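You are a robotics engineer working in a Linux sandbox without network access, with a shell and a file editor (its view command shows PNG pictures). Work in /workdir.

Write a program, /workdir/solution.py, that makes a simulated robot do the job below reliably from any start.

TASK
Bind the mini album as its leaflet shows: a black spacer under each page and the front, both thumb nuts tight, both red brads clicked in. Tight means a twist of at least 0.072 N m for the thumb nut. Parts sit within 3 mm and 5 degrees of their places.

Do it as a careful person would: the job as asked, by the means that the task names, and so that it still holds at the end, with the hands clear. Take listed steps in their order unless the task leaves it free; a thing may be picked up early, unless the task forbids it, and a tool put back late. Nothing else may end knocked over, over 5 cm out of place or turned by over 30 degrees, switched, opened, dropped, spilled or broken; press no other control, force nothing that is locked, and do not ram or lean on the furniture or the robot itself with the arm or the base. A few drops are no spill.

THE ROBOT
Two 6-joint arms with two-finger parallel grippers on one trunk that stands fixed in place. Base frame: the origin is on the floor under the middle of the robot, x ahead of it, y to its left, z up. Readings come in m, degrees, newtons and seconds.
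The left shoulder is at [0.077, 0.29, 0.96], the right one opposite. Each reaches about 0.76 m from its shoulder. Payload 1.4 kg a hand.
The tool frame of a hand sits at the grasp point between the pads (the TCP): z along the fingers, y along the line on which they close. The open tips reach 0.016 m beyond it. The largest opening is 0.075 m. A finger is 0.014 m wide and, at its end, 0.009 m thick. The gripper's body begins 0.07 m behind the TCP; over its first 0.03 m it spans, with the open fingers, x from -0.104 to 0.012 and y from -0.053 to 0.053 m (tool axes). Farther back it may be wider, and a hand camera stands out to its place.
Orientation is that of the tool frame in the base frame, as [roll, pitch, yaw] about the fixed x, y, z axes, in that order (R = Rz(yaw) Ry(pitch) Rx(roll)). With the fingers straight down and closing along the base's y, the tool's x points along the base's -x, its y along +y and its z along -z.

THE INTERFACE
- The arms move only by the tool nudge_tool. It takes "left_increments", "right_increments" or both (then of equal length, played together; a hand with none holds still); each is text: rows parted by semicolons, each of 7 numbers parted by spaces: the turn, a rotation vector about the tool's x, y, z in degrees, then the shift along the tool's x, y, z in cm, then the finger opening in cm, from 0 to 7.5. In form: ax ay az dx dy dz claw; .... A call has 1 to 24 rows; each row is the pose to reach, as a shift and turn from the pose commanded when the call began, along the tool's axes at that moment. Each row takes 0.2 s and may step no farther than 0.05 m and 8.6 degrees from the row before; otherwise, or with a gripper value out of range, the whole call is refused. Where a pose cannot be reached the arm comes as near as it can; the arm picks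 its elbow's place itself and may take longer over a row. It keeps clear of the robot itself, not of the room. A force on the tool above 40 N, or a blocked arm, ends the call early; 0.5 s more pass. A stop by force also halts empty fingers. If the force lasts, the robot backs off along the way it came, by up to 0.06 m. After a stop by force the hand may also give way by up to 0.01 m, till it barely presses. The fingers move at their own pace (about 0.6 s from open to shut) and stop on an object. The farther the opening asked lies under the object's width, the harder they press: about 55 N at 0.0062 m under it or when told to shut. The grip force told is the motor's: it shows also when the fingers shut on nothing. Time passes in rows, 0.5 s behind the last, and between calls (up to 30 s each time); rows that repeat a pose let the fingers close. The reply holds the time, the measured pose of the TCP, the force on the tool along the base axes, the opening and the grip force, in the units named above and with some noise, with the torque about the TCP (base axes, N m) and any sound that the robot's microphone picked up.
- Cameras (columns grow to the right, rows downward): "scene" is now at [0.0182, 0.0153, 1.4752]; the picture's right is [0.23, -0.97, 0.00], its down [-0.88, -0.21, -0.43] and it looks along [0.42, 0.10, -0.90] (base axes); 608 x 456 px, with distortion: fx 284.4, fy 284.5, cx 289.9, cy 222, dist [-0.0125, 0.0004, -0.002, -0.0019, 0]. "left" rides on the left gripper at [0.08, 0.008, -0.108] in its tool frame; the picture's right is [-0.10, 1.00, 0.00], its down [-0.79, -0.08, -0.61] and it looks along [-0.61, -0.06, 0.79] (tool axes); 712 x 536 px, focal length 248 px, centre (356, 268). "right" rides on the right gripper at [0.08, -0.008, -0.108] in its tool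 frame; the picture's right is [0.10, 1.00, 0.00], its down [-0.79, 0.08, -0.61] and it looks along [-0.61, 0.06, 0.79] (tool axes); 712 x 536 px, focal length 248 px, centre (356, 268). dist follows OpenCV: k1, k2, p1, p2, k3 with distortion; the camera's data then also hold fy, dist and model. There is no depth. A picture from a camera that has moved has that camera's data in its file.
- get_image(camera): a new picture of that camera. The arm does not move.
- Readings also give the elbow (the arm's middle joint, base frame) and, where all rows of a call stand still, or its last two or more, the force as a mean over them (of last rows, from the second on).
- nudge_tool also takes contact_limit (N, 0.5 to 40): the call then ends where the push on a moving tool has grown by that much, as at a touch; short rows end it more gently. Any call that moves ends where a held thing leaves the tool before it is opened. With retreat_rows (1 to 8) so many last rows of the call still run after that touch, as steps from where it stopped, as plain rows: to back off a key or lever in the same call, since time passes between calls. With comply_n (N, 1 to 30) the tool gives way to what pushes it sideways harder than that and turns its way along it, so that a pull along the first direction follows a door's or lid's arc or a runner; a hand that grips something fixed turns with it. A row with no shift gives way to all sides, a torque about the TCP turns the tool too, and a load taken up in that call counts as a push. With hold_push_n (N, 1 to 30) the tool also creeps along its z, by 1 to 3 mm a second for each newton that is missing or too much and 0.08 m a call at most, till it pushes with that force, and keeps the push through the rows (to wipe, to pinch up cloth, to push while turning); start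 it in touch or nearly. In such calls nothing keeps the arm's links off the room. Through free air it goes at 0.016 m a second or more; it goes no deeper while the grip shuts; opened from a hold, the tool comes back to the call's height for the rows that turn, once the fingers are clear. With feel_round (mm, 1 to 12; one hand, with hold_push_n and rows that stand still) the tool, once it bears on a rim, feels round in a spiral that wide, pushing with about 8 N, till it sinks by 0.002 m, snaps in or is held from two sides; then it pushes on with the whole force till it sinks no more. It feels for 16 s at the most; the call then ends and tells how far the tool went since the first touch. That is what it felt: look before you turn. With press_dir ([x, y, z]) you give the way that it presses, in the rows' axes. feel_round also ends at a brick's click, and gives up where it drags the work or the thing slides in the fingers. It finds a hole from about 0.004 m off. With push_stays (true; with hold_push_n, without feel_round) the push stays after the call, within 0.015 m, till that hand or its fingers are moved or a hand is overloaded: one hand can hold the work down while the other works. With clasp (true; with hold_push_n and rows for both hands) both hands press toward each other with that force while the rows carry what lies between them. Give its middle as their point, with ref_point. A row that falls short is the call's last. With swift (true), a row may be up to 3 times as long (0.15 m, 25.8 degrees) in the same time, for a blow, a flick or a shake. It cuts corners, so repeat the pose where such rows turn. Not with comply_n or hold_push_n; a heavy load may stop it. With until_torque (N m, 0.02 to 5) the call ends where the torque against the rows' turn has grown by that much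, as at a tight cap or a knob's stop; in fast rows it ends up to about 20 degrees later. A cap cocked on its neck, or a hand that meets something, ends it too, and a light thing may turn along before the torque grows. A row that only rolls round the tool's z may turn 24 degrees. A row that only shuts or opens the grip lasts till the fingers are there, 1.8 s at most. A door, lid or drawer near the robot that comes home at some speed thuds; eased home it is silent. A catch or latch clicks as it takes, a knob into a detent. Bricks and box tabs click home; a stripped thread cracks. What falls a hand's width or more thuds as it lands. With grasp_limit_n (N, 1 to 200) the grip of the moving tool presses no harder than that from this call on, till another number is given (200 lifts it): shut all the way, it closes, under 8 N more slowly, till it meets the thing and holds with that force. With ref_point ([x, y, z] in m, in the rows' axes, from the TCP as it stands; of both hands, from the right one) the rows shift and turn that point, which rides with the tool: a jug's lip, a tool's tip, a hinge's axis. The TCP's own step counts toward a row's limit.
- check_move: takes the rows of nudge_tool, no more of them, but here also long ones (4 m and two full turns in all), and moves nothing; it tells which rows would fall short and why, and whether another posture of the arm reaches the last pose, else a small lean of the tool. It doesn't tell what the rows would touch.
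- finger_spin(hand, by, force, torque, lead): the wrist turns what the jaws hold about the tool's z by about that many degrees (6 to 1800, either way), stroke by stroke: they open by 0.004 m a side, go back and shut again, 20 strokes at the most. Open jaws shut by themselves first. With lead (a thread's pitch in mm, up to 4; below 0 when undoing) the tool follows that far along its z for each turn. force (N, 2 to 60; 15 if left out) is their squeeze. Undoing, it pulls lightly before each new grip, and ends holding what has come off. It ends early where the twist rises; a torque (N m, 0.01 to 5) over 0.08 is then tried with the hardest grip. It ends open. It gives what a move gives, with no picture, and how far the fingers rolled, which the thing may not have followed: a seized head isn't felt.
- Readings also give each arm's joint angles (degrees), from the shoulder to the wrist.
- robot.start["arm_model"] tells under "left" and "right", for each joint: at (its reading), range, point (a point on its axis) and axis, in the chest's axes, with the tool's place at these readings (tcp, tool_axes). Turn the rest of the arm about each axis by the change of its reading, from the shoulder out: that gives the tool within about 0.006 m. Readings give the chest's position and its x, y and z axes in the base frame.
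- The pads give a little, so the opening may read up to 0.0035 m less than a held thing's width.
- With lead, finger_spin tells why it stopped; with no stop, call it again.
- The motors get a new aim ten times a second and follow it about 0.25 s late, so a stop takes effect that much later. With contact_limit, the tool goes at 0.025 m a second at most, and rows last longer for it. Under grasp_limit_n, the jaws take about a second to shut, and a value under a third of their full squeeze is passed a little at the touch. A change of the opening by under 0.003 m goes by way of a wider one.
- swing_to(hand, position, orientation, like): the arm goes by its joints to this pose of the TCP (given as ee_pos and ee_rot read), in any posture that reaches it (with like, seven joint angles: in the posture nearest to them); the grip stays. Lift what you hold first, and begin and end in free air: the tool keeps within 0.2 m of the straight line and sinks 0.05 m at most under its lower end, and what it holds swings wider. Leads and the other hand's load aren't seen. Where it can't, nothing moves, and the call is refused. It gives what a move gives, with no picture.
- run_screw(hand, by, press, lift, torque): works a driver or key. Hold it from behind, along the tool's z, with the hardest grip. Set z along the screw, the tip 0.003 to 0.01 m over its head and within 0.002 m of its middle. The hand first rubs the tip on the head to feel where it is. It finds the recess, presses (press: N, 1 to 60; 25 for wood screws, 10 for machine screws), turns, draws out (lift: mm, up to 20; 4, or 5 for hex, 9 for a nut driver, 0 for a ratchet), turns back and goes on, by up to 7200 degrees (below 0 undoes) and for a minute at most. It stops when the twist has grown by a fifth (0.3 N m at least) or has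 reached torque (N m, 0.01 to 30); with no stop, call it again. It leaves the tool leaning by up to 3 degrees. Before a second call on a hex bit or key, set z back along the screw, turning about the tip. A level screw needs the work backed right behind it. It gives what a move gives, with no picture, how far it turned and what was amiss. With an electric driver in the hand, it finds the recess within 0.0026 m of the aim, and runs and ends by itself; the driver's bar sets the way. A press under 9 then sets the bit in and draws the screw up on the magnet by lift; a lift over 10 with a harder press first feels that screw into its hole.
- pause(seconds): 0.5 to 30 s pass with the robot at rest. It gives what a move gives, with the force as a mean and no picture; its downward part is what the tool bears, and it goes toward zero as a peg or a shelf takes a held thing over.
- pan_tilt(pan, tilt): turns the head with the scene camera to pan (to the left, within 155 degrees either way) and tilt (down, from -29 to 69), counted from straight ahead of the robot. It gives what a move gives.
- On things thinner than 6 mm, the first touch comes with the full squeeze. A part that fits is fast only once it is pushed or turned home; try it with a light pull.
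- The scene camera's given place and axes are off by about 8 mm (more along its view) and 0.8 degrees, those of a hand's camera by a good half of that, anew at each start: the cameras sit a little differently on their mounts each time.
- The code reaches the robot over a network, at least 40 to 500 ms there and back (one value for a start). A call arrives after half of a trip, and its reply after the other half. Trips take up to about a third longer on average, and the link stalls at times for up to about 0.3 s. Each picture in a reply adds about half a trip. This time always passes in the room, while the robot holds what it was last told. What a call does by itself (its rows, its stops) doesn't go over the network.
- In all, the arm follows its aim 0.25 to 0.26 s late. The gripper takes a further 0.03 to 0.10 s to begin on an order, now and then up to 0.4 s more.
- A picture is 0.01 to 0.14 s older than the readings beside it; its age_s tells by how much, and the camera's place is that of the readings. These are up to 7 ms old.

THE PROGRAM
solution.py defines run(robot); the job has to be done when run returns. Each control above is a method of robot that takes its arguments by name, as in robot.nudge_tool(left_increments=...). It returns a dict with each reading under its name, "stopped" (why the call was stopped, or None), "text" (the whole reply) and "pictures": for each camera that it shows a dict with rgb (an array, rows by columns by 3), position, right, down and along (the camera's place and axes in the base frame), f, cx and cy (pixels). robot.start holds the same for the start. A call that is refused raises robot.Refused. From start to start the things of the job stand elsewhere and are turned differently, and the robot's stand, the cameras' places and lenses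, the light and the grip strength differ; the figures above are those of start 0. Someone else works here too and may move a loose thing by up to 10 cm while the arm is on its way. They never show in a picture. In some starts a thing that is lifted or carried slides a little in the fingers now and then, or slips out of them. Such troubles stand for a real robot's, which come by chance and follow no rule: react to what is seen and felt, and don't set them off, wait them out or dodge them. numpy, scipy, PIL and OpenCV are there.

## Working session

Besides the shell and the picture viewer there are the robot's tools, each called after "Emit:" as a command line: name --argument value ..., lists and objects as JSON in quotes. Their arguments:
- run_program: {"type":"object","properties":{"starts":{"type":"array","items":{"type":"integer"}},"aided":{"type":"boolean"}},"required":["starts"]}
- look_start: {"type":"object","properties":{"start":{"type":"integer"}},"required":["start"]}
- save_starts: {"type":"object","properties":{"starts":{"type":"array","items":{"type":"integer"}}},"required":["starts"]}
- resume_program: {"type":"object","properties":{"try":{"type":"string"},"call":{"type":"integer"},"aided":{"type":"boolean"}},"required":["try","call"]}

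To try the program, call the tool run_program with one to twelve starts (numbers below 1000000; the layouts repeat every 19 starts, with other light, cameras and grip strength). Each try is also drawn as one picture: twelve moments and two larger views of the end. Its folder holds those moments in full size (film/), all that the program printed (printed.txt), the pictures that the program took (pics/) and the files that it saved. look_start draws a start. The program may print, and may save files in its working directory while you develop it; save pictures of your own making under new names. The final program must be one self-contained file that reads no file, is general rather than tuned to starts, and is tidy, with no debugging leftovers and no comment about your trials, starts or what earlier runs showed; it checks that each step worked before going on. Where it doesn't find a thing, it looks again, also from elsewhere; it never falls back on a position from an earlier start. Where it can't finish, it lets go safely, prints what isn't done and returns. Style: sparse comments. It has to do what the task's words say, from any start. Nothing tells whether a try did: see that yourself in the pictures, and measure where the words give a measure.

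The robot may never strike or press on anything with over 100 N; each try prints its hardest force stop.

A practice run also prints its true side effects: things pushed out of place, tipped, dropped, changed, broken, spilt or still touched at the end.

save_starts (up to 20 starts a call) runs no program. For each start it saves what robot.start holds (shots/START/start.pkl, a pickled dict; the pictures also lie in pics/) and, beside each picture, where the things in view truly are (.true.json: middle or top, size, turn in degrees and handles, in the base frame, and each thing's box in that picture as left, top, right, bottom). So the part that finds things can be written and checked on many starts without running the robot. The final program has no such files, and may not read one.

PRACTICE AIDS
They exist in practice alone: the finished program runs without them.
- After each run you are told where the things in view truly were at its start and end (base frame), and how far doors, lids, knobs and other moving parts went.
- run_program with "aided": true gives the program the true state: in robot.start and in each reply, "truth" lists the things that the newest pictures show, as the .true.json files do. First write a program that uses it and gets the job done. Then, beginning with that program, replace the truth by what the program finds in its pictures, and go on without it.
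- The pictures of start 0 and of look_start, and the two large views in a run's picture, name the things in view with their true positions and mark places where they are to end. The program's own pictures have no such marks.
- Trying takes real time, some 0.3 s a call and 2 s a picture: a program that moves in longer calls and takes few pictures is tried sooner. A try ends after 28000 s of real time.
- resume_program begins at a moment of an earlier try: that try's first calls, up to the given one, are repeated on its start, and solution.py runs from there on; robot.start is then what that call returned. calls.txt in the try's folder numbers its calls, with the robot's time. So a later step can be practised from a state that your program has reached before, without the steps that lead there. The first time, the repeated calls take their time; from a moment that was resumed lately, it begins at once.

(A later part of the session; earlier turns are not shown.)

```bash
cd /workdir && sed -n 1,400p src/d_task.py
```

```text
# ---------------------------------------------------------------- the job

PAGES = ('blue', 'red', 'cream', 'green')       # the leaflet's order, from the back up
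BITE = 4.5 * MM                                 # how far the fingertips reach below a sheet's top face
EMPTY, ON_EDGE = 1 * MM, 5 * MM                 # openings below which the fingers hold nothing, or a sheet by its faces
SHOULDER = 7 * MM                               # where a post widens, from its tip
PROBES = np.array([(0, 0), (0, 0), (0, 0), (-2.5, 0), (2.5, 0), (0, -1.5), (0, 1.5), (-1.5, 0), (1.5, 0)]) * MM
GOOD = .72                                      # share of an outline that has to be found
THREAD = 6 * 360 * DEG                          # how far a nut turns from where it takes hold
TIGHT = .155                                    # N m at the wrist, of which about .06 is friction
REACH = 103 * DEG                               # how far the wrist rolls either way on a nut


def lowest(hand):
    return apply(hand, np.array(box(-6, 6, 0, 0, TIP, TIP)) * MM)[:, 2].min()


def grip_pose(ahead, heading, tilt, height):
    """The hand in a thing's frame, its fingertips so far ahead of the middle and reaching down to a height."""
    hand = hand_pose((0, 0, 0), heading, tilt)
    tips = apply(hand, (0, 0, TIP * MM))
    return moved(hand, (ahead * np.cos(heading) - tips[0], ahead * np.sin(heading) - tips[1], height - lowest(hand)))


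class Part:
    def __init__(self, name, shapes, width, height):
        self.name, self.shapes, self.breadth = name, shapes, width
        self.height = height * MM               # of its frame over the table, as it is laid out
        self.T = self.home = self.fell = None
        self.barred, self.missed, self.refuted = [], [], []
        self.hold(width)

    def hold(self, width, room=18, middle=(0, 0, 0), endwise=False):
        """Sets where the fingers take it, and by how much wider they open."""
        self.width, self.opening = width * MM, min((width + room) * MM, OPEN)
        self.middle, self.endwise = np.array(middle) * MM, endwise


class Sheet(Part):
    """A flat part that goes on the posts."""

    def __init__(self, name, shapes, width, thickness):
        super().__init__(name, shapes, width, 13 + thickness)
        self.thickness = thickness * MM
        self.strip = name == 'spacer'
        self.top = (0, PANEL_Y, PANEL) if name in PAGES else (0, 0, 0)
        self.holes = np.array([(s * HOLE_X, 0 if self.strip else HOLE_Y, -thickness) for s in (-1, 1)]) * MM

    def roll(self):
        return np.arcsin(self.T[2, 1])

    def hangs_over(self, goal):
        return norm(apply(inv(goal) @ self.T, self.holes)[:, :2] - self.holes[:, :2], axis=1).max() < 5 * MM

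    def may_be(self, T):
        """Whether a sheet that is seen at a pose may be this one, whose place is roughly known."""
        along, across, _ = apply(inv(self.T), T[:3, 3])
        parallel = abs(np.sin(yaw_of(T) - yaw_of(self.T))) < .1
        return np.hypot(along / (2.5 if parallel else 1), across) < 14 * MM

    def lies_at(self, goal):
        gap = apply(inv(goal) @ self.T, self.holes)[:, 2].max() + self.thickness
        return gap < (3.2 if self.name == 'front' else 4.5) * MM

    def grips(self, _):
        """Ways to hold it clear of the rails it lies on, each with its cost."""
        tilts = (15, 20, 25, 30, 35) if self.strip else (-28, -22, -15, -10, 0, 10, 15, 20, 25, 30)
        offsets = (0, -22, 22, -40, 40) if self.strip else (0, -12, 12) + ((-24, 24) if self.middle.any() else (-48, 48, 55))
        off_middle = 1.5 if self.strip and self.fell is None else .4
        frame = pose(self.middle, (0 if self.width else -self.roll(), 0, self.endwise * 90 * DEG))
        for heading, tilt, offset in product((0, np.pi), tilts, offsets[:1] if self.endwise else offsets):
            cost = abs(tilt - 10) * .4 + abs(offset) * off_middle + 8 * (offset > 20) + 35 * (tilt < -15)
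            yield cost, frame @ grip_pose(offset * MM, heading, tilt * DEG, -BITE)


class Knob(Part):
    """A nut or a brad; its frame is in the middle of the face that it stands on."""

    def __init__(self, name, shapes, width, height, place, clear):
        super().__init__(name, shapes, width, height)
        self.place, self.clear = np.array(place) * MM, clear * MM
        self.doubt, self.upright, self.arm = None, False, None
        self.turned, self.misses = 0.0, 0

    def put(self, T, across, up):
        self.T, self.doubt = level(T[:3, 3], 0), np.diag([across, across, up]) ** 2

    def grips(self, bearing):
        for tilt in (0,) if self.upright else (0, 15, 20, 25, 30, 35, 40, 44, 47, 50, 52):
            for aside in (REACH / DEG - 4,) if self.upright else (0, -20, 20):
                ahead = 3 * MM if tilt else 0
                yield tilt * .5 + abs(aside) * .1, grip_pose(ahead, bearing + aside * DEG, tilt * DEG, self.clear)


class Job:
    def __init__(self, robot):
        self.robot = robot
        self.arms = [Arm(robot, 'right'), Arm(robot, 'left')]
        self.album = self.table = self.block = None
        self.height, self.shaken = 0.0, False
        self.todo, self.done, self.vacant = [], [], []
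        for name in PAGES + ('front',):
            shapes, thickness = (front_model(), COVER) if name == 'front' else (page_model(name), CARD)
            self.todo += [Sheet('spacer', spacer_model(), 16, STRIP), Sheet(name, shapes, 2 * HALF_WIDTH, thickness)]
        self.todo += [Knob('nut', nut_model(), 18, 0, (s * HOLE_X, HOLE_Y), 3) for s in (-1, 1)]
        self.todo += [Knob('brad', brad_model(), 14.4, BLOCK, (s * BRAD_X, BRAD_Y), 2.2) for s in (-1, 1)]

    def left(self, name):
        return [part for part in self.todo if part.name == name]

    def laid_out(self):
        return [part for part in self.todo if isinstance(part, Sheet) and part.T is not None]

    def seat(self, part):
        """A part's place on the album as it now stands."""
        if isinstance(part, Knob):
            return pose((*part.place, self.height))
        return pose((0, HOLE_Y * MM - part.holes[0, 1], self.height + part.thickness))

    def capped(self):
        return sum(part.name == 'nut' and part.arm is not None for part in self.done + self.todo)

    def album_model(self):
        sheets = [part for part in self.done if isinstance(part, Sheet)]
        knobs = [part for part in self.done if isinstance(part, Knob)]
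        holder, *back = back_model()
        closed = len(sheets) == 2 * len(PAGES) + 2
        model = [holder._replace(weight=.5 if closed else 1), *back]
        if len(sheets) > 2:
            model[1:] = [s._replace(side=0) for s in back]
        for sheet in sheets[:-2]:
            model += placed([sheet.shapes[0]._replace(side=0)], sheet.seat)
        for sheet in sheets[-2:]:
            model += placed(sheet.shapes, sheet.seat, 1 if sheet.name == 'front' else .2)
        model += posts(self.height / MM)[self.capped():]
        return model + [s for knob in knobs for s in placed(knob.shapes, knob.seat, .5)]

    # ------------------------------------------------------------ getting about

    def travel(self, arm, target, within=4 * MM):
        safe = self.album[2, 3] + (68 + 12 * (self.height > 28 * MM)) * MM
        if apart(arm.tool(), target) > 30 * MM or norm(turn_of(inv(arm.tool()) @ target)) > 15 * DEG:
            arm.rise(safe)
            high = arm.drawn_in(above(target, max(safe - target[2, 3], 0)))
            arm.go(target if arm.solve(high) is None else high, 12 * MM)
        if arm.miss(target) > within:
            arm.go(target, within)

    def hover(self, arm, spot, heading, tilt):
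        """Takes up a viewpoint, or the nearest one that the arm reaches."""
        inward = np.r_[arm.points[0, :2] - spot[:2], 0]
        poses = (hand_pose(spot + share * inward, heading, tilt) for share in np.arange(0, .4, .03))
        target = next((T for T in poses if arm.ease(T) > 7), None)
        if target is not None:
            self.travel(arm, target, 12 * MM)
        return arm.look(self.table)

    def park(self, arm):
        if not arm.parked:
            if self.album is not None:
                arm.rise(self.album[2, 3] + 110 * MM)
            aside = arm.chest @ hand_pose((.25, .37 if arm.side == 'left' else -.37, .04), 0)
            arm.go(arm.actual(arm.solve(aside, model=arm.nominal)), 20 * MM)
            arm.parked = True

    def use(self, arm):
        for other in self.arms:
            if other is not arm:
                self.park(other)
        arm.parked = False

    def fouls(self, part, hand):
        """Whether an open finger would come down on a post."""
        column = np.array([(s * HOLE_X, HOLE_Y, z) for s in (-1, 1) for z in np.linspace(0, POST, 10)]) * MM
        x, y, z = apply(inv(hand) @ self.album, column).T
        up = TIP * MM - z
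        beside = (abs(y) > part.width / 2 - 3 * MM) & (abs(y) < part.opening / 2 + 8 * MM + .2 * up)
        return np.any(beside & (up > -2 * MM) & (x < 12 * MM) & (x > -12 * MM - .8 * up))

    def hemmed(self, part, hand):
        """Whether the table, the album or the sheets over a fallen one leave the hand no room."""
        if isinstance(part, Knob) or self.hanging(part):
            return False
        body = hand_points(part.opening)
        if apply(hand, body[body[:, 2] < -25 * MM])[:, 2].min() < self.table + 12 * MM:
            return True
        sides = np.outer((-1, 1), (part.width / 2 / MM + 1, part.opening / 2 / MM + 3.5)).ravel()
        tips = apply(above(hand, BITE), np.array([(x, y, TIP) for x in (-6, 0, 6) for y in sides]) * MM)
        blocks = [(self.album, 78, 44.5, -2.5), (self.album, HALF_LENGTH + 1, HALF_WIDTH + 1, self.height / MM + .5)]
        if part.fell is not None:
            blocks += [(other.T, HALF_LENGTH + 2, other.breadth / 2 + 2, -5) for other in self.laid_out() if other is not part]
        for T, length, width, top in blocks:
            x, y, z = apply(inv(T), tips).T / MM
            if np.any((abs(x) < length) & (abs(y) < width) & (z < top)):
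                return True
        return False

    def plan(self, part, start, goals):
        """The cheapest way to carry a part from start to one of the goals: cost, arm, grip and goal."""
        def ease(T):
            return min(arm.ease(above(T @ grip, h), part.opening) for h in (0, 55 * MM))

        best = None
        options = [(cost + 6 * arm.parked + 12 * sum(apart(start @ grip, T) < 10 * MM for T in part.missed), arm, grip)
                   for arm in self.arms for cost, grip in part.grips(arm.bearing(start))]
        for cost, arm, grip in sorted(options, key=lambda option: option[0]):
            if best and cost + 4 > best[0]:
                break
            barred = any(arm is other and np.allclose(start @ grip, T, atol=.03) for other, T in part.barred)
            first = -1 if barred or self.fouls(part, start @ grip) or self.hemmed(part, start @ grip) else ease(start)
            if first < 3:
                continue
            for goal in goals:
                room = min(first, ease(goal))
                if room > 3 and (best is None or cost + 200 / room < best[0]):
                    best = cost + 200 / room, arm, grip, goal
        return best

    # ------------------------------------------------------------ finding things

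    def overview(self):
        for arm in self.arms:
            self.park(arm)
        picture = self.robot.get_image(camera='scene')['pictures']['scene']
        view = View(picture, camera_of(picture))
        view.hide([shape(box(0, PLATE_EDGE / MM, -400, 400, PLATE_TOP / MM, PLATE_TOP / MM), 'black')], self.arms[0].chest, 3)
        for arm in self.arms:
            view.hide([shape(box(-110, 110, -70, 70, -250, 20), 'black')], arm.tool())
        return view

    def find_album(self):
        """Gives the overview in which it was found."""
        middle = self.arms[0].chest[:3, 3] + (.42, 0, -.2)
        for pan in (None, 0, -25, 25):
            if pan is not None:
                self.robot.pan_tilt(pan=pan, tilt=62)
            view = self.overview().balance(middle, .25)
            starts = [search(view, back_model(), middle + (0, 0, z), .22, ALL_ROUND[::2], step=3 * MM)[0][1] for z in (-.04, 0, .04)]
            found = best_of(fit(view, back_model(), T @ flip, spread(15, 30, .3, 5), (5, 4, 3, 3, 2, 1.5))
                            for T in starts for flip in FLIPS)
            if found.score > .5:
                self.set_album(found.T)
                return view
        raise Trouble('the album is not in view')

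    def set_album(self, T):
        self.album = level(T[:3, 3], yaw_of(T))
        self.table = self.album[2, 3] - HOLDER_DEPTH * MM

    def plumb(self, eye):
        """The overview tells the album's distance poorly; a hand's camera, from well above, tells it better."""
        for arm in reversed(self.arms):
            with suppress(Trouble):
                self.use(arm)
                view = self.hover(arm, above(self.album, 135 * MM)[:3, 3], arm.bearing(self.album), 0)
                found = best_of(self.match_album(view, self.album @ flip) for flip in FLIPS)
                if found.score > GOOD:
                    ray = self.album[:3, 3] - eye
                    return self.set_album(moved(self.album, ray * (found.T - self.album)[2, 3] / ray[2]))

    def survey(self, view, name, middle, radius, least, on_album=False):
        """Looks for the missing parts of a name in a view, on the table or else on the album."""
        missing = [part for part in self.left(name) if part.T is None]
        if not missing:
            return
        if not on_album:
            view.hide(self.album_model(), self.album)
        for part in self.todo:
            if part.T is not None and not part.name == name == 'brad':
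                view.hide(part.shapes[:1], part.T)
        shapes, count = (block_model(len(self.left(name))), 1) if name == 'brad' else (missing[0].shapes, len(missing))
        height = self.album[2, 3] + self.height + PANEL * MM if on_album else self.table + missing[0].height
        places = spot(view, shapes, np.r_[middle, height], radius, count + 3, not on_album)
        places = [(merit * .4 ** sum(apart(T, R) < 35 * MM for R in missing[0].refuted), T) for merit, T in places]
        places = sorted(places, key=lambda place: -place[0])[:count]
        places = [T for merit, T in places if merit > max(least, .4 * places[0][0])]
        if name == 'brad' and places:
            self.set_block(places[0], 8 * MM)
        for part, T in zip(missing * (name != 'brad'), sorted(places, key=lambda T: -T[0, 3])):
            if isinstance(part, Knob):
                part.put(T, 10 * MM, 3 * MM)
            else:
                part.T = part.home = level(T[:3, 3], yaw_of(T))

    def set_block(self, T, doubt):
        """Places the brads' block, and with it the brads: the nearer one first."""
        self.block = level(T[:3, 3], yaw_of(T))
        brads = self.left('brad')
        places = [self.block @ pose((x * MM, 0, 0)) for x in (-BLOCK_X, BLOCK_X)[:len(brads)]]
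        for brad, place in zip(brads, sorted(places, key=lambda T: norm(T[:2, 3] - self.arms[0].points[0, :2]))):
            brad.put(place, doubt, doubt / 2)

    def scan(self, part, middle, radius, on_album=False):
        """Looks for a missing part round a place, with the camera of the nearer hand if it gets there."""
        if part.T is not None:
            return
        for arm in sorted(self.arms, key=lambda arm: norm(middle - arm.points[0, :2])):
            bearing = arm.bearing(level((*middle, 0), 0))
            room = np.clip((norm(middle - arm.points[0, :2]) - .26) / .09, -.5, 1)
            place = np.r_[middle - .09 * room * np.array([np.cos(bearing), np.sin(bearing)]), self.table + .16]
            try:
                self.use(arm)
                arm.claw = OPEN
                view = self.hover(arm, place, bearing, 25 * DEG * max(room, 0))
            except Trouble as trouble:
                print(trouble)
                continue
            self.survey(view, part.name, middle, radius, .15, on_album)
            return

    def find_fallen(self, sheet, turn):
        """Looks steeply down on the place where a sheet fell, and on those round it."""
        others = [other for other in self.laid_out() if other.name == sheet.name]
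        for shift in np.array([(0, 0), (-70, 0), (0, 80), (0, -80), (70, 0)]) * MM:
            middle = level((*sheet.fell + shift, self.table + 18 * MM), 0)
            arm = min(self.arms, key=lambda arm: norm(middle[:2, 3] - arm.points[0, :2]))
            self.use(arm)
            arm.claw = OPEN
            view = self.hover(arm, middle[:3, 3] + (0, 0, .1), arm.bearing(middle) + turn, 0)
            for T in find_aslant(view, sheet.shapes, middle[:3, 3], .1):
                x, y, z = apply(inv(self.album), T[:3, 3]) / MM
                floor = self.height / MM - 1 if abs(x) < HALF_LENGTH and abs(y) < 38 else -HOLDER_DEPTH - 6
                lies = lean_of(T) < (45 if sheet.strip else 60) * DEG and floor < z < POST + 12
                if lies and not any(other.may_be(T) for other in others):
                    sheet.T = T
                    return

    def find(self, part, attempt):
        """Looks for a missing part where it fell or lay, on the album, and then all over the table."""
        album = self.album[:2, 3]
        if part.fell is not None and isinstance(part, Sheet):
            return self.find_fallen(part, (0, 0, 35, -35)[attempt % 4] * DEG)
        if part.fell is not None:
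            self.scan(part, part.fell, .14)
            if norm(part.fell - album) < .15 and part.name == 'nut':
                self.scan(part, album, .09, True)
        for middle in np.linspace(part.refuted[-1][:2, 3], album, 3) if part.refuted else ():
            self.scan(part, middle, .14)
        if part.T is None and len(part.refuted) < 4:
            self.survey(self.overview().balance(self.album[:3, 3], .25), part.name, album, .42, .05)
        for shift in ((.2, -.1), (0, -.2), (.1, .1), (-.1, .15), (-.05, .28), (-.13, -.1)):
            self.scan(part, album + shift, .16)

    def lose(self, part):
        part.refuted.append(part.T)
        part.T = None

    # ------------------------------------------------------------ measuring

    def match_album(self, view, guess):
        """The album in a view of an arm whose errors are not yet known."""
        model = self.album_model()
        found = measure(view, model, guess, 50 * MM)
        for lift in (18, -18, 36, -36):
            if found.score < GOOD + .1:
                found = best_of([found, measure(view, model, above(guess, lift * MM), 50 * MM)])
        return settle(view, model, found)

    def calibrate(self, arm):
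        """Views of the album from several sides tell the arm's errors."""
        self.use(arm)
        arm.claw = OPEN
        bearing = arm.bearing(self.album)
        views = []
        for ahead, aside, height, turn, tilt in ((0, 0, 120, 0, 0), (-20, 40, 90, 75, 15), (60, 0, 95, 0, 25),
                                                 (-20, -40, 90, -75, 15), (-40, 0, 85, 0, 0)):
            place = apply(level(self.album[:3, 3], bearing), np.array([ahead, aside, height]) * MM)
            views.append(self.hover(arm, place, bearing + turn * DEG, tilt * DEG))
        flips = FLIPS[:1] if any(a.calibrated for a in self.arms) else FLIPS
        first = best_of(self.match_album(views[0], self.album @ flip) for flip in flips)
        shift = (first.T - self.album)[:3, 3] * (first.score > GOOD)
        if first.score > GOOD + .15:
            flips = [flip for flip in flips if abs(wrap(yaw_of(first.T) - yaw_of(self.album @ flip))) < 90 * DEG]
        trials = [[self.match_album(view, moved(self.album @ flip, shift)) for view in views] for flip in flips]
        side = int(np.argmax([sum(f.score for f in fits) for fits in trials]))
        good = [(view, found) for view, found in zip(views, trials[side]) if found.score > GOOD]
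        if len(good) < 3 or not arm.seat_camera(views):
            return
        self.album = self.album @ flips[side]
        for view, found in good:
            arm.forget(0)
            arm.learn(view, found, self.album)
        arm.calibrated, arm.grey = True, np.median([view.grey for view in views], axis=0)

    def sight_album(self, arm, view):
        model = self.album_model()
        found = settle(view, model, fit(view, model, self.album, spread(3, 3, .3, .4), (7, 5, 4, 3, 2, 1.5)))
        if found.score < GOOD and found.seen > 200:
            found = best_of([found, settle(view, model, measure(view, model, self.album, 15 * MM, 4))])
        good = found.score > GOOD - .1 and (found.seen > 200 or norm((found.T - self.album)[:3, 3]) < 4 * MM)
        if good:
            arm.learn(view, found, self.album)
        return good

    def recognise(self, view, shapes, guess, tries):
        """The true pose of a long part near the guess, sought within growing radii, turns and other heights."""
        for radius, turn, lift in tries:
            flips = FLIPS if radius else FLIPS[:1]
```

```bash
cd /workdir && sed -n 400,764p src/d_task.py
```

```text
            flips = FLIPS if radius else FLIPS[:1]
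            found = best_of(measure(view, shapes, above(guess @ flip, lift * MM), radius * MM, turn) for flip in flips)
            if found.score > GOOD and found.seen > 80 and agreement(view, shapes, found.T) > .6:
                return settle(view, shapes, found).T
        return None

    def sight(self, arm, sheet, tries):
        view = arm.look(self.table)
        if self.height and apart(sheet.T, self.album) > 70 * MM:
            view.hide(self.album_model(), self.album)
        found = self.recognise(view, sheet.shapes, sheet.T, tries)
        if found is not None:
            flipped = sheet.strip and abs(wrap(yaw_of(found) - yaw_of(sheet.T))) > 90 * DEG
            sheet.T = found @ HALF_TURN if flipped else found
            if not face_up(view, sheet.shapes, found):
                raise Trouble('the %s lies face down' % sheet.name)
        return found is not None

    def sight_held(self, arm, part):
        """Measures how the part sits in the fingers, and gives the view with the part masked."""
        view = arm.look(self.table)
        if abs(arm.width - part.width) > 5 * MM:
            raise Trouble('the %s is not in the fingers' % part.name)
        guess = arm.tool() @ arm.held
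        if isinstance(part, Knob):
            sunk, _ = lock_on(view, part.shapes, guess, upward(-7 * MM, 3 * MM))
            found = fit(view, part.shapes, sunk, spread(.1, 1, .3, .1), (3, 2, 1.5))
            slip = found.T[2, 3] - guess[2, 3]
            if abs(slip) > MM:
                arm.held = inv(arm.tool()) @ above(guess, slip)
        else:
            found = measure(view, part.shapes, guess)
            for x, angle in ((0, 6), (0, -6), (6, 0), (-6, 0), (0, 14), (0, -14), (12, 0), (-12, 0)):
                if found.score < GOOD + .05:
                    found = best_of([found, measure(view, part.shapes, guess @ pose((x * MM, 0, 0), (0, angle * DEG, 0)))])
            as_expected = np.all(abs(twist(inv(guess) @ found.T)) < spread(4, 4, 4, 4))
            if found.score < GOOD - (.25 if as_expected else .1):
                raise Trouble('the %s is not seen in the fingers' % part.name)
            arm.held = inv(arm.tool()) @ found.T
        view.hide(part.shapes, found.T)
        return view

    def check(self, arm, part):
        return self.sight_album(arm, self.sight_held(arm, part))

    # ------------------------------------------------------------ handling

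    def reach(self, arm, target, across, below, over):
        def there():
            off = (arm.tool() - target)[:3, 3]
            return norm(off[:2]) < across and -below < off[2] < over

        arm.go(target, tries=8, until=there)
        arm.relax()

    def seize(self, arm, part, target=None):
        """Shuts the fingers on a part, anew if the hand has crept up or down from its target meanwhile."""
        wary = isinstance(part, Sheet) and target is None       # a poor grip, shut all the way, would turn a sheet over
        for again in range(4):
            if again:
                arm.grip(part.opening)
                self.reach(arm, target, 1.5 * MM, MM, MM)
            arm.grip(part.width - 5.5 * MM if wary else 0, 50)
            if wary and abs(arm.width - part.width) < 4 * MM:
                arm.grip(0)
            if part.name == 'spacer' and EMPTY < arm.width < ON_EDGE:
                arm.held = inv(arm.tool()) @ part.T
                raise Trouble('the spacer has turned on edge')
            if abs(arm.width - part.width) > 4 * MM:
                arm.grip(part.opening)
                return False
            if target is None or abs((arm.tool() - target)[2, 3]) < 2.2 * MM:
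                break
        arm.held = inv(arm.tool()) @ part.T
        arm.held[1, 3] -= apply(arm.held, part.middle)[1]
        return True

    def lift(self, arm):
        arm.go(above(arm.tool(), 12 * MM), tries=1, pace=8 * MM)

    def let_go(self, arm, part):
        if part.name != 'nut' or part.arm is None:
            arm.relax()
        arm.grip(arm.width + 10.4 * MM)
        arm.held = None
        arm.go(above(arm.tool(), 25 * MM), tries=1, pace=12 * MM)

    def lay_down(self, arm, part, goal):
        self.travel(arm, arm.drawn_in(above(goal @ inv(arm.held), 12 * MM)))
        with suppress(Trouble):
            self.sight_held(arm, part)
        hand = arm.drawn_in(goal @ inv(arm.held))
        self.reach(arm, hand, 2 * MM, 2 * MM, MM)
        part.T = hand @ arm.held
        self.let_go(arm, part)

    def topple(self, arm, sheet):
        """Lets go of a sheet that has turned on edge in the fingers, over the rails and so far aslant that it falls flat."""
        poses = (sheet.home @ flip @ pose(turn=(lean * DEG, 0, 0)) for flip in FLIPS for lean in (-30, 30))
        hand = arm.drawn_in(max((above(T @ inv(arm.held), 7 * MM) for T in poses), key=arm.ease))
        self.travel(arm, arm.drawn_in(above(hand, 12 * MM)))
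        self.reach(arm, hand, 2 * MM, 2 * MM, 2 * MM)
        self.let_go(arm, sheet)
        sheet.T, sheet.fell = None, sheet.home[:2, 3]

    def feel(self, arm, contact, attempt, swing, force, ease_off=True):
        """One try at feeling a thing in; each attempt sways in another way."""
        sway = self.album[:3, :2].T[::1 if attempt % 2 else -1] * swing * (1, .7, 1.25)[attempt % 3]
        arm.feel(contact, sway, force, attempt * np.array([2.4, 3.9]), ease_off)

    # ------------------------------------------------------------ the sheets

    def approach(self, arm, sheet, grip):
        """Brings the open fingers close over a sheet; False if it does not lie as it was thought to."""
        self.use(arm)
        arm.claw = sheet.opening
        self.travel(arm, arm.drawn_in(above(sheet.T @ grip, 45 * MM)))
        before = sheet.T
        tries = ((22, 12, 0), (0, 0, 0), (22, 12, -14), (22, 12, 18), (130, 90, 0), (130, 90, -14))
        if not self.sight(arm, sheet, tries[:6 if sheet.fell is None else 4]):
            sheet.barred += [(arm, sheet.T @ grip)] * (sheet.fell is not None)
            self.lose(sheet)
            return False
        hand = sheet.T @ grip
        if apart(before, sheet.T) > 30 * MM or abs(wrap(yaw_of(before) - yaw_of(sheet.T))) > 15 * DEG:
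            return False
        if arm.ease(hand, sheet.opening, 5.5 * MM) < 1:
            sheet.missed.append(hand)
            return False
        if self.hemmed(sheet, hand) or sheet.fell is not None and (self.hanging(sheet) or self.fouls(sheet, hand)):
            return False
        arm.go(above(hand, 14 * MM), 2 * MM, tries=2)
        before = sheet.T
        return self.sight(arm, sheet, ((0, 0, 0), (12, 8, 0))) and apart(before, sheet.T) < 8 * MM

    def touch_down(self, arm, sheet, hand):
        """Lowers the fingertips beside a sheet until they meet what it lies on."""
        self.reach(arm, above(hand, BITE), 2 * MM, 2 * MM, 2 * MM)
        if (arm.tool() - hand)[2, 3] > BITE + 5 * MM:
            raise Trouble('something is in the way of the fingers')
        arm.press(above(hand, BITE - max(sheet.thickness, sheet.middle[2])), 1.5)

    def take(self, arm, sheet, grip):
        try:
            if not self.approach(arm, sheet, grip):
                return False
            hand, low = sheet.T @ grip, sheet.T[2, 3] < self.table + 8 * MM or sheet.fell is not None
            sheet.missed.append(hand)
            if low:
                self.touch_down(arm, sheet, hand)
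            else:
                self.reach(arm, hand, 2.5 * MM, 1.5 * MM, MM)
            if self.seize(arm, sheet, None if low else hand):
                sheet.missed = []
            return not sheet.missed
        except Trouble:
            sheet.barred.append((arm, sheet.T @ grip))
            if arm.reply['stopped']:
                self.lose(sheet)
            raise

    def drag(self, sheet):
        """Draws a sheet a little way into the open, or down its slope, with the fingertips on top of it."""
        at_album = np.all(abs(apply(inv(self.album), sheet.T[:3, 3])[:2]) < (.115, .075))
        steep = lean_of(sheet.T) > 20 * DEG and not sheet.strip
        shift = sheet.T[:3, 2] if steep else ((sheet.home if at_album else self.album) - sheet.T)[:3, 3]
        shift = shift * (1, 1, 0) * 24 * MM / max(norm(shift[:2]), MM)
        sheet.hold(0, 4, sheet.top)
        way = self.plan(sheet, sheet.T, [moved(sheet.T, shift)])
        if way is None:
            self.lose(sheet)
            raise Trouble('the %s lies out of reach' % sheet.name)
        _, arm, grip, _ = way
        if self.approach(arm, sheet, grip):
            top = above(sheet.T @ grip, BITE)
            self.reach(arm, above(top, 3 * MM), 2 * MM, 2 * MM, 2 * MM)
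            arm.play(between(arm.tool(), top, 6) + between(top, moved(top, shift), 16), np.minimum(np.arange(22) * .6, 3.5))
            arm.relax()
            self.lift(arm)
            sheet.T, sheet.fell, sheet.missed = None, sheet.T[:2, 3], []

    def bring_home(self, sheet):
        """Lays a fallen sheet back on the rails. A page is best taken by its raised picture, which needs no room."""
        holds = [(sheet.breadth, 9)]
        if sheet.name in PAGES:
            across, endwise = (PANEL_WIDTH, 9, sheet.top), (PANEL_LENGTH, 9, sheet.top, True)
            holds = [endwise, across] if abs(sheet.roll()) > 31 * DEG else [across] + holds
        spare = [T for T in self.vacant if not sheet.strip]
        for hold, places in product(holds[len(sheet.missed) // 2:], ([sheet.home], spare)):
            sheet.hold(*hold)
            way = self.plan(sheet, sheet.T, [T @ flip for T in places for flip in FLIPS])
            if way:
                _, arm, grip, goal = way
                if self.take(arm, sheet, grip):
                    sheet.T, sheet.fell = goal, None
                    self.lift(arm)
                    self.lay_down(arm, sheet, goal)
                return
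        self.drag(sheet)

    def hole_offsets(self, arm, sheet):
        """From the posts' tips to the underside of the holes."""
        holes = apply(inv(self.album) @ arm.tool() @ arm.held, sheet.holes)
        return holes[np.argsort(holes[:, 0])] - np.array([(s * HOLE_X, HOLE_Y, POST) for s in (-1, 1)]) * MM

    def thread(self, arm, sheet, goal):
        """Lowers a sheet over the posts' tips, past their shoulders and down to the stack."""
        def hand(depth, aside=(0, 0)):
            return moved(goal, self.album[:3, :3] @ (*aside, POST * MM - self.height - depth)) @ inv(arm.held)

        if not sheet.hangs_over(goal):
            self.travel(arm, hand(-14 * MM, (0, (-12 if sheet.strip else -22) * MM)))
            self.check(arm, sheet)
            arm.go(hand(-4 * MM), tries=1, pace=15 * MM)
        self.check(arm, sheet)
        floor = self.album[2, 3] + self.height + (PANEL * MM if sheet.strip else 0) + 1.2 * MM
        trim, along = np.zeros((2, 2))
        force, deepest, stalled = 2.2, -1.0, 0
        for attempt in range(30):
            off = self.hole_offsets(arm, sheet)
            depth, aside = -off[:, 2].mean(), off[:, :2].mean(0)
            on_tips = depth < .8 * MM
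            bottom = min(POST * MM - self.height, lowest(hand(0)) - floor)
            stalled += 1
            if depth > 2.5 * MM and abs(off[:, :2]).max() < 4.5 * MM:
                sheet.T = arm.tool() @ arm.held
            if depth > deepest + 2 * MM:
                force, deepest, stalled = 2.2, depth, 0
            elif arm.reply[arm.side + '_wrist_force'][2] < 4:
                force = min(force + .7, 4 if on_tips else 6)
            yielding = aside - aside.clip(-2 * MM, 2 * MM)
            if abs(off[:, :2] * (on_tips, 1)).max() > 4.5 * MM and off[:, 2].min() < MM:
                arm.go(above(arm.tool(), 5 * MM - off[:, 2].min()), tries=1, pace=8 * MM)
                deepest = -1.0
            elif on_tips and stalled > 11:
                raise Trouble('the %s does not find the posts' % sheet.name)
            elif on_tips:
                trim = np.clip(trim - .4 * (aside - along) * (attempt > 0 and depth > -3 * MM), -2 * MM, 2 * MM)
                along = np.array([(0, 0, 0, -2.5, 0, 2.5)[stalled % 6] * MM, 0])
                self.feel(arm, hand(-MM, trim + along), attempt, 2.5 * MM, force)
            elif stalled > (4 if depth > min(bottom - 4 * MM, SHOULDER + 6 * MM) else len(PROBES) - 1):
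                break
            elif depth < min(SHOULDER + 2.3 * MM, bottom):
                sink = np.clip(SHOULDER, depth, depth + 4 * MM) if stalled < 2 else depth - MM
                contact = hand(sink, yielding + PROBES[stalled])
                self.feel(arm, contact, attempt, 2.5 * MM, force, depth < SHOULDER + MM)
            elif depth < bottom - 2.5 * MM:
                arm.press(hand(bottom, yielding), force - 2.2, 10)
            else:
                break
            self.check(arm, sheet)
        else:
            raise Trouble('the %s does not go down the posts' % sheet.name)
        self.let_go(arm, sheet)

    def seated(self, arm, sheet, goal):
        """Sees whether a sheet that was let go lies in its place."""
        view = arm.look(self.table)
        found = fit(view, sheet.shapes, goal, spread(1, 3, 2, .5), (8, 6, 4, 3, 2, 1.5))
        for lift, angle in ((6, 0), (4, 5), (4, -5), (14, 0), (POST - SHOULDER / MM - self.height / MM, 0)):
            if found.score < GOOD + .1:
                guess = above(goal, lift * MM) @ pose(turn=(0, angle * DEG, 0))
                other = fit(view, sheet.shapes, guess, spread(1, 5, 3, .5), (8, 6, 4, 3, 2, 1.5))
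                found = other if other.score > found.score + .08 else found
        relative = inv(view.camera) @ found.T
        view.hide(sheet.shapes, found.T)
        self.sight_album(arm, view)
        sheet.T = view.camera @ relative
        return found.score < GOOD or sheet.lies_at(goal)

    def seats(self, sheet):
        seat = self.album @ self.seat(sheet)
        return [seat, seat @ HALF_TURN] if sheet.strip else [seat]

    def hanging(self, sheet):
        return [goal for goal in self.seats(sheet) if sheet.hangs_over(goal)]

    def route(self, sheet):
        """The way to the posts, or else to a place on the rails from which there is a good one; and which of the two."""
        way = self.plan(sheet, sheet.T, self.hanging(sheet) or self.seats(sheet))
        if way is None or way[0] > 50 and not self.hanging(sheet):
            stops = [T @ flip for T in self.vacant if .05 < apart(T, sheet.T) < .15 for flip in FLIPS]
            onward = [self.plan(sheet, T, self.seats(sheet)) for T in stops]
            detour = self.plan(sheet, sheet.T, [T for T, then in zip(stops, onward) if then and then[0] < 50])
            if detour:
                return detour, False
        if way is None:
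            self.lose(sheet)
            raise Trouble('the %s lies out of reach' % sheet.name)
        return way, True

    def bind(self, sheet):
        hanging = self.hanging(sheet)
        if hanging and sheet.lies_at(hanging[0]):
            return True
        if sheet.fell is not None and not hanging and (apart(sheet.T, sheet.home) > 15 * MM or lean_of(sheet.T) > 5 * DEG):
            self.bring_home(sheet)
            return False
        sheet.fell = None
        sheet.hold(sheet.breadth)
        (_, arm, grip, goal), direct = self.route(sheet)
        if not self.take(arm, sheet, grip):
            return False
        if not hanging:
            sheet.home = sheet.T
            self.vacant += [sheet.T] * (direct and not sheet.strip)
            self.lift(arm)
        if not direct:
            self.lay_down(arm, sheet, goal)
            return False
        self.thread(arm, sheet, goal)
        return self.seated(arm, sheet, goal)

    # ------------------------------------------------------------ the back in its holder

    def find_back(self, arm, turn):
        """The pose of the back with all that lies on it, measured apart from the holder; None if that fails."""
        holder, *stack = self.album_model()
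        top = pose((0, 0, self.height))
        stack = placed(stack, inv(top))
        bearing = arm.bearing(self.album) + turn
        arm.claw = OPEN
        view = self.hover(arm, apply(level(self.album[:3, 3], bearing), (25 * MM, 0, 95 * MM + self.height)), bearing, 0)
        found = best_of(measure(view, stack, self.album @ top, radius * MM, 24) for radius in (0, 12, 35))
        found = settle(view, stack, found)
        relative = inv(view.camera) @ found.T @ inv(top)
        view.hide(stack, found.T)
        base = settle(view, [holder], measure(view, [holder], self.album))
        if min(found.score, base.score) < GOOD:
            return None
        arm.learn(view, base, self.album)
        return view.camera @ relative

    def shift_back(self, arm, back, goal, attempt):
        """Lifts the back a little by one of its posts, and feels it in at the goal."""
        point = np.array([HOLE_X * (-1) ** attempt, HOLE_Y, max(self.height / MM + 4, POST - 18)]) * MM
        heading = arm.bearing(self.album) - yaw_of(self.album)
        here, there = (level(apply(T, point), yaw_of(T)) @ grip_pose(0, heading, 0, 0) for T in (back, goal))
        arm.claw = 20 * MM
        self.travel(arm, above(here, 24 * MM))
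        self.reach(arm, here, 1.5 * MM, 1.5 * MM, 1.5 * MM)
        arm.grip(0, 25)
        if arm.width > 1.5 * MM:
            there = there @ pose((inv(here) @ arm.tool())[:3, 3] * (1, 0, 1))
            arm.go(above(arm.tool(), 5 * MM), tries=1, pace=5 * MM)
            arm.go(above(there, 4 * MM), 1.5 * MM, pace=5 * MM, tries=3)
            self.feel(arm, there, attempt, 1.5 * MM, 1.5)
            arm.relax()
        arm.grip(20 * MM)
        arm.go(above(arm.tool(), 25 * MM), tries=1, pace=12 * MM)

    def true_up(self):
        """Sees to it that the back lies between the holder's corners."""
        arm = self.arms[0]
        self.use(arm)
        feet = np.array([(s * HOLE_X, HOLE_Y, 0) for s in (-1, 1)]) * MM
        for attempt, turn in enumerate((0, 0, -50, 0, 50, 0)):
            back = self.find_back(arm, turn * DEG)
            if back is None:
                continue
            aside = norm((apply(back, feet) - apply(self.album, feet))[:, :2], axis=1).max()
            if aside < 2.8 * MM or aside + np.clip((back - self.album)[2, 3], 0, 2 * MM) < 4.4 * MM:
                break
            self.shift_back(arm, back, self.album, attempt)
        self.shaken = False
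```

```bash
cd /workdir && cat src/e_knobs.py
```

```text
    # ------------------------------------------------------------ nuts and brads

    def look_past(self, arm, knob):
        """A view that shows a knob on the album, with the arm's errors checked against the album."""
        view = arm.look(self.table)
        hidden = view.hidden.copy()
        view.hide(knob.shapes, knob.T, 5)
        self.sight_album(arm, view)
        view.hidden = hidden
        return view

    def sight_knob(self, arm, knob, radius=0.0):
        """Refines a knob's place by one more view; a view tells its direction well and its distance poorly."""
        on_album = apart(knob.T, self.album) < 60 * MM
        view = self.look_past(arm, knob) if on_album else arm.look(self.table)
        if not on_album:
            view.hide(self.album_model(), self.album)
        if knob.name == 'brad' and radius and not on_album:
            tries = ((25, 12, 0), (25, 12, -10), (25, 12, 10), (120, 90, 0))
            block = self.recognise(view, block_model(len(self.left('brad'))), self.block, tries)
            if block is None:
                return False
            self.set_block(block, 2 * MM)
        elif radius:
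            knob.T, _ = lock_on(view, knob.shapes, knob.T, sideways(radius))
        if on_album:
            guess, share = lock_on(view, knob.shapes, knob.T, sideways(6 * MM))
            found = fit(view, knob.shapes, guess, spread(2, .1, .3, .1), (3, 3, 2, 1.5))
        else:
            found, share = gauge(view, knob.shapes, knob.T)
        if found.score < .5 or share < .35:
            return False
        ray = found.T[:3, 3] + (0, 0, 6 * MM) - view.camera[:3, 3]
        noise = np.outer(ray, ray) * (.018 if found.score > .8 else .04) ** 2 + np.eye(3) * (.3 * MM) ** 2
        doubt = knob.doubt + np.diag([1, 1, 0] if on_album else [.4, .4, .4]) ** 2 * MM ** 2
        gain = doubt @ inv(doubt + noise)
        knob.T, knob.doubt = moved(knob.T, gain @ (found.T - knob.T)[:3, 3]), doubt - gain @ doubt
        return True

    def take_knob(self, arm, knob, grip, short):
        """Closes in on a knob and grips it, at most so much short of its middle."""
        def hand(height=0):
            return arm.drawn_in(above(knob.T @ grip, height * MM))

        self.use(arm)
        arm.claw = knob.opening
        knob.put(knob.T, 10 * MM, (.1 if knob.upright else 5) * MM)
        for height, radius in ((45, 28), (18, 0), (7, 0))[knob.upright:]:
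            self.travel(arm, hand(height))
            before = knob.T
            if not self.sight_knob(arm, knob, radius * MM):
                self.lose(knob)
                return False
            if apart(before, knob.T) > 30 * MM or apart(hand(), knob.T @ grip) > short or arm.ease(hand(), knob.opening) < 0:
                return False
        self.reach(arm, hand(), 1.2 * MM, MM, MM)
        self.sight_knob(arm, knob)
        if not knob.upright:
            ray = (arm.tool() @ arm.mount - knob.T)[:3, 3]
            knob.T = moved(knob.T, (0, 6, -4, 10)[knob.misses % 4] * MM * ray / norm(ray))
        if arm.miss(hand()) > 1.6 * MM:
            self.reach(arm, hand(), 1.2 * MM, MM, MM)
        got = self.seize(arm, knob, hand())
        knob.misses += not got
        return got

    def tow(self, arm, brad, other):
        """Draws the block nearer by the brad in the fingers, if the other one stands too far out."""
        inward = arm.inward(other.T)
        hand = other.T @ grip_pose(3 * MM, arm.bearing(other.T), 50 * DEG, other.clear)
        for shift in np.arange(0, 45, 5) * MM:
            if min(arm.ease(moved(hand, shift * inward + (0, 0, h)), other.opening) for h in (0, 55 * MM)) > 3:
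                break
        if shift > 10 * MM:
            before = arm.tool()
            arm.play([before] * 4 + between(before, moved(before, shift * inward), 16), np.r_[1, 2, np.full(18, 3)])
            arm.relax()
            way = (arm.tool() - before)[:3, 3] * (1, 1, 0)
            self.block, brad.T, other.T = (moved(T, way) for T in (self.block, brad.T, other.T))

    def fetch(self, knob, place):
        """Picks a knob up so that it can be set on a place; gives the arm and the knob's pose there."""
        goals = [level(place[:3, 3], turn * DEG) for turn in (0, 30, -30)]
        for short in np.array([0, 4, 8, 16, 32]) * MM:
            way = self.plan(knob, moved(knob.T, (-short, 0, 0)), goals)
            if way:
                break
        else:
            self.lose(knob)
            raise Trouble('the %s lies out of reach' % knob.name)
        _, arm, grip, goal = way
        try:
            if not self.take_knob(arm, knob, grip, min(short, 4 * MM) + MM):
                return None
        except Trouble:
            if arm.held is None:
                self.lose(knob)
            raise
        if knob.name == 'brad' and len(self.left('brad')) > 1:
            other = self.left('brad')[1]
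            self.tow(arm, knob, other)
            if apart(self.block @ pose((-BLOCK_X * MM, 0, 0)), other.T) > BLOCK_X * MM:
                self.block = self.block @ HALF_TURN
        self.lift(arm)
        return arm, goal

    def offset(self, arm, goal):
        return (arm.tool() @ arm.held - goal)[:3, 3]

    def enter(self, arm, knob, goal, rim, swing):
        """Feels a knob onto its post or into its hole; it is in when it lies clearly lower than when set beside."""
        beside = moved(goal, -5.5 * MM * np.sign(knob.place[0]) * self.album[:3, 0])
        self.travel(arm, above(beside, rim + 10 * MM) @ inv(arm.held))
        self.check(arm, knob)
        arm.go(above(beside, rim + 3 * MM) @ inv(arm.held), tries=1)
        arm.clicked = False
        arm.press(above(beside, rim) @ inv(arm.held), 2.6)
        self.check(arm, knob)
        ahead = (arm.tool() @ (-1, 0, 1, 0))[:3] * (1, 1, 0)
        top, sunk, trim = arm.read[2, 3], 0.0, np.zeros(3)
        for attempt, aside in enumerate((0, 0, 1.5, -1.5, 0, 3, -3, 1.5, 0, -1.5, 4.5, -4.5)):
            aside = (aside + 1.2 * (not knob.upright)) * MM * ahead / norm(ahead)
            contact = moved(goal @ inv(arm.held), trim + aside)
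            contact[2, 3] = arm.tool()[2, 3] + sunk
            self.feel(arm, contact, attempt, swing, 2.4)
            for least in (.8 * MM, 1.5 * MM, np.inf):
                self.check(arm, knob)
                off = self.offset(arm, goal) * (1, 1, 0)
                top = max(top, arm.read[2, 3])
                sunk = top - arm.read[2, 3]
                if arm.clicked or sunk > 2.1 * MM and norm(off) < 5 * MM:
                    return True
                if sunk < least:
                    break
                self.feel(arm, above(arm.tool(), -.5 * MM), attempt, .4 * swing, 3.5, False)
            trim = np.clip(trim - .5 * (off - aside), -4 * MM, 4 * MM)
        arm.go(above(arm.tool(), 10 * MM), tries=1, pace=8 * MM)
        return False

    def set_in(self, arm, knob, goal, rim, swing):
        if not any(self.enter(arm, knob, goal, rim, swing) for _ in range(3)):
            raise Trouble('the %s does not find its way in' % knob.name)

    def start_nut(self, nut):
        """Sets a nut on its post with the fingers upright; gives the arm, which still holds it."""
        label = self.album @ pose((.4 * nut.place[0], -7 * MM, self.height))
        nut.upright = bool(apart(nut.T, label) < 25 * MM)
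        got = self.fetch(nut, label)
        if not got:
            return None
        arm, goal = got
        if not nut.upright or arm.width > nut.width - .4 * MM:
            self.travel(arm, above(goal, 12 * MM) @ inv(arm.held))
            self.check(arm, nut)
            arm.go(above(goal, 3 * MM) @ inv(arm.held), 1.5 * MM)
            self.check(arm, nut)
            arm.press(goal @ inv(arm.held), 1, 6)
            nut.put(level(np.r_[(arm.tool() @ arm.held)[:2, 3], label[2, 3]], 0), 2 * MM, .1 * MM)
            self.let_go(arm, nut)
            return None
        seat = self.album @ self.seat(nut)
        heading = yaw_of(inv(arm.held)) + np.pi
        goal = level(seat[:3, 3], arm.bearing(seat) + REACH - heading)
        self.set_in(arm, nut, goal, self.album[2, 3] + POST * MM - seat[2, 3], 2 * MM)
        return arm

    def post(self, arm, seat, heading):
        """A nut's seat, turned to a heading that counts from the arm's bearing."""
        return level(seat[:3, 3], arm.bearing(seat) + heading)

    def heading(self, arm, seat):
        return wrap(yaw_of(arm.tool()) + np.pi - arm.bearing(seat))

    def turn(self, arm, nut, seat, angle, rows, trim, force=1.3):
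        """Turns the nut in the fingers clockwise, bearing down on it; tells by how much the wrist stays behind."""
        begin = self.heading(arm, seat)
        grip = inv(self.post(arm, seat, begin)) @ arm.tool()
        angle = min(angle, begin + REACH)
        speeds = np.r_[0, .4, .8, np.ones(rows - 5), .6, .2]
        path = [moved(self.post(arm, seat, begin - t * angle) @ grip, t * trim) for t in np.cumsum(speeds) / speeds.sum()]
        try:
            arm.play(path, force, swift=True)
        finally:
            nut.turned += begin - self.heading(arm, seat)
        trim[:2] += .6 * (arm.tool() - path[-1])[:2, 3].clip(-3 * MM, 3 * MM)
        trim[:2] = trim[:2].clip(-4 * MM, 4 * MM)
        return self.heading(arm, seat) - begin + angle

    def tighten(self, arm, nut, seat):
        """A stroke in short steps with a firm grip; True as soon as the nut withstands the wrist."""
        arm.grip(0, 42)
        tight = False
        while not tight and self.heading(arm, seat) > 8 * DEG - REACH:
            behind = self.turn(arm, nut, seat, 18 * DEG, 7, np.zeros(3), 4)
            torque = arm.reply[arm.side + '_wrist_torque'][2]
            tight = torque > TIGHT - .015 and torque + behind * STIFFNESS[5] > 2 * TIGHT
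        arm.play([arm.tool()] * 4, 1.3)
        return tight

    def turn_back(self, arm, nut, seat, trim):
        """Rolls the open fingers back round the nut, and tells how high it stands."""
        begin = self.heading(arm, seat)
        speeds = np.r_[.3, np.ones(10), .5, .15]
        heights = np.r_[np.full(10, 8), 7, 6, 5.5] * MM
        arm.play([moved(self.post(arm, seat, begin + t * (REACH - begin)) @ grip_pose(0, 0, 0, h), t * trim)
                  for t, h in zip(np.cumsum(speeds) / speeds.sum(), heights)], swift=True)
        height = self.knob_height(arm, nut, seat)
        target = self.post(arm, seat, REACH) @ grip_pose(0, 0, 0, 5.5 * MM)
        off = (arm.tool() - target)[:3, 3]
        trim -= .3 * off.clip(-3 * MM, 3 * MM)
        if norm(off[:2]) > 2 * MM or abs(off[2]) > 2.5 * MM:
            self.reach(arm, target, 2 * MM, 2.5 * MM, 2.5 * MM)
        return height

    def knob_height(self, arm, knob, seat):
        """How far a knob at its place stands over the front; None if it is not there."""
        view = self.look_past(arm, knob)
        guess, share = lock_on(view, knob.shapes, seat, upward(-2 * MM, 11 * MM))
        found = fit(view, knob.shapes, guess, spread(.15, 1, .3, .1), (3, 2, 1.5))
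        if share < .6:
            return None
        knob.T = above(seat, found.T[2, 3] - seat[2, 3])
        return knob.T[2, 3] - seat[2, 3]

    def screw_on(self, nut):
        seat = self.album @ self.seat(nut)
        forth, back = np.zeros((2, 3))
        if nut.arm is None:
            arm = nut.arm = self.start_nut(nut)
            if not arm:
                return False
            nut.T, nut.turned = above(seat, self.offset(arm, seat)[2]), 0.0
            arm.held = None
            self.turn(arm, nut, seat, 2 * REACH, 22, forth)
        else:
            arm = nut.arm
            self.use(arm)
            self.travel(arm, self.post(arm, seat, REACH) @ grip_pose(0, 0, 0, 25 * MM))
            self.knob_height(arm, nut, seat)
        for _ in range(18):
            arm.grip(nut.opening)
            if self.turn_back(arm, nut, seat, back) is None:
                nut.arm = None
                self.lose(nut)
                raise Trouble('the nut is not on its post')
            if nut.turned < THREAD - 2 * REACH - 30 * DEG:
                arm.grip(0, 14)
                self.turn(arm, nut, seat, 2 * REACH, 20, forth)
            elif self.tighten(arm, nut, seat):
                self.let_go(arm, nut)
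                height = self.knob_height(arm, nut, seat)
                return nut.turned > THREAD - 90 * DEG or height is not None and height < 2.5 * MM
        raise Trouble('the nut does not get tight')

    def push_home(self, arm, brad, seat):
        """Presses on a brad that stands in its hole, with the shut fingertips."""
        top = self.post(arm, seat, 0) @ grip_pose(0, 0, 0, BRAD_HEIGHT * MM)
        self.use(arm)
        arm.grip(0, 10)
        self.travel(arm, above(top, 18 * MM))
        if self.knob_height(arm, brad, seat) is None:
            brad.arm = None
            self.lose(brad)
            raise Trouble('the brad is not in its hole')
        self.reach(arm, above(top, 6 * MM), 1.5 * MM, 2 * MM, 2 * MM)
        for force in (5, 9):
            if not arm.clicked:
                arm.press(top, force)
        arm.relax()
        arm.go(above(top, 18 * MM), tries=1, pace=12 * MM)
        height = self.knob_height(arm, brad, seat)
        return arm.clicked or height is not None and height < 2 * MM

    def click_in(self, brad):
        seat = self.album @ self.seat(brad)
        if brad.arm is None:
            got = self.fetch(brad, seat)
            if not got:
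                return False
            arm, goal = got
            self.set_in(arm, brad, goal, PIN * MM, 2.5 * MM)
            brad.arm = arm
            brad.put(seat, .3 * MM, 2 * MM)
            for force in (3, 5.5):
                if not arm.clicked:
                    arm.press(goal @ inv(arm.held), force)
            self.let_go(arm, brad)
        return brad.arm.clicked or self.push_home(brad.arm, brad, seat)

    # ------------------------------------------------------------ the whole

    def put_back(self, arm, part):
        if arm.width < EMPTY:
            part.T, part.fell, arm.held = None, (arm.tool() @ arm.held)[:2, 3], None
        elif arm.width < ON_EDGE and isinstance(part, Sheet):
            self.topple(arm, part)
        elif apart(part.T, self.album @ self.seat(part)) < 5 * MM:
            self.let_go(arm, part)
        else:
            arm.rise(self.album[2, 3] + 68 * MM)
            self.lay_down(arm, part, part.T)

    def recover(self, part):
        """Puts back what is still in the fingers, and lifts the hands clear."""
        for arm in self.arms:
            if arm.parked:
                continue
            arm.grip(max(part.opening, 20 * MM) if arm.held is None else 0)
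            if arm.held is not None:
                self.put_back(arm, part)
            arm.rise(self.album[2, 3] + 80 * MM)

    def fit_part(self, part):
        step = dict(nut=self.screw_on, brad=self.click_in).get(part.name, self.bind)
        troubled, unfound = False, 0
        for attempt in range(24):
            try:
                if troubled:
                    self.recover(part)
                    troubled = False
                if part.T is None:
                    self.find(part, attempt)
                unfound += part.T is None
                if unfound > 4:
                    break
                if part.T is None:
                    continue
                if self.shaken and part.fell is None and apart(part.T, self.album) > .1 and not self.capped():
                    self.true_up()
                if step(part):
                    return
            except Trouble as trouble:
                print(trouble)
                troubled = self.shaken = True
        raise Trouble('the %s is not fitted' % part.name)

    def work(self):
        view = self.find_album()
        self.plumb(view.camera[:3, 3])
        view.balance(self.album[:3, 3], .25)
        for name in ('front',) + PAGES + ('spacer', 'brad', 'nut'):
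            self.survey(view, name, self.album[:2, 3], .45, .05)
        for arm in reversed(self.arms):
            for _ in range(3):
                try:
                    if not arm.calibrated:
                        self.calibrate(arm)
                except Trouble as trouble:
                    print(trouble)
            if not arm.calibrated:
                raise Trouble('the %s camera does not make out the album' % arm.side)
        while self.todo:
            part = self.todo[0]
            self.fit_part(part)
            part.seat = self.seat(part)
            self.height += part.thickness if isinstance(part, Sheet) else 0
            self.done.append(self.todo.pop(0))

    def withdraw(self):
        """Puts down what is still held, and takes the hands away."""
        for arm, attempt in product(self.arms, range(4)):
            try:
                if self.todo and self.album is not None and not arm.parked and attempt < 2:
                    self.recover(self.todo[0])
                if arm.held is not None:
                    arm.press(arm.tool(), 2)
                    self.let_go(arm, self.todo[0])
                self.park(arm)
            except Trouble as trouble:
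                print(trouble)


def run(robot):
    job = Job(robot)
    try:
        job.work()
    except Trouble as trouble:
        print(trouble)
    job.withdraw()
    print('Not done: ' + ', '.join(part.name for part in job.todo) if job.todo else 'The album is bound.')
```

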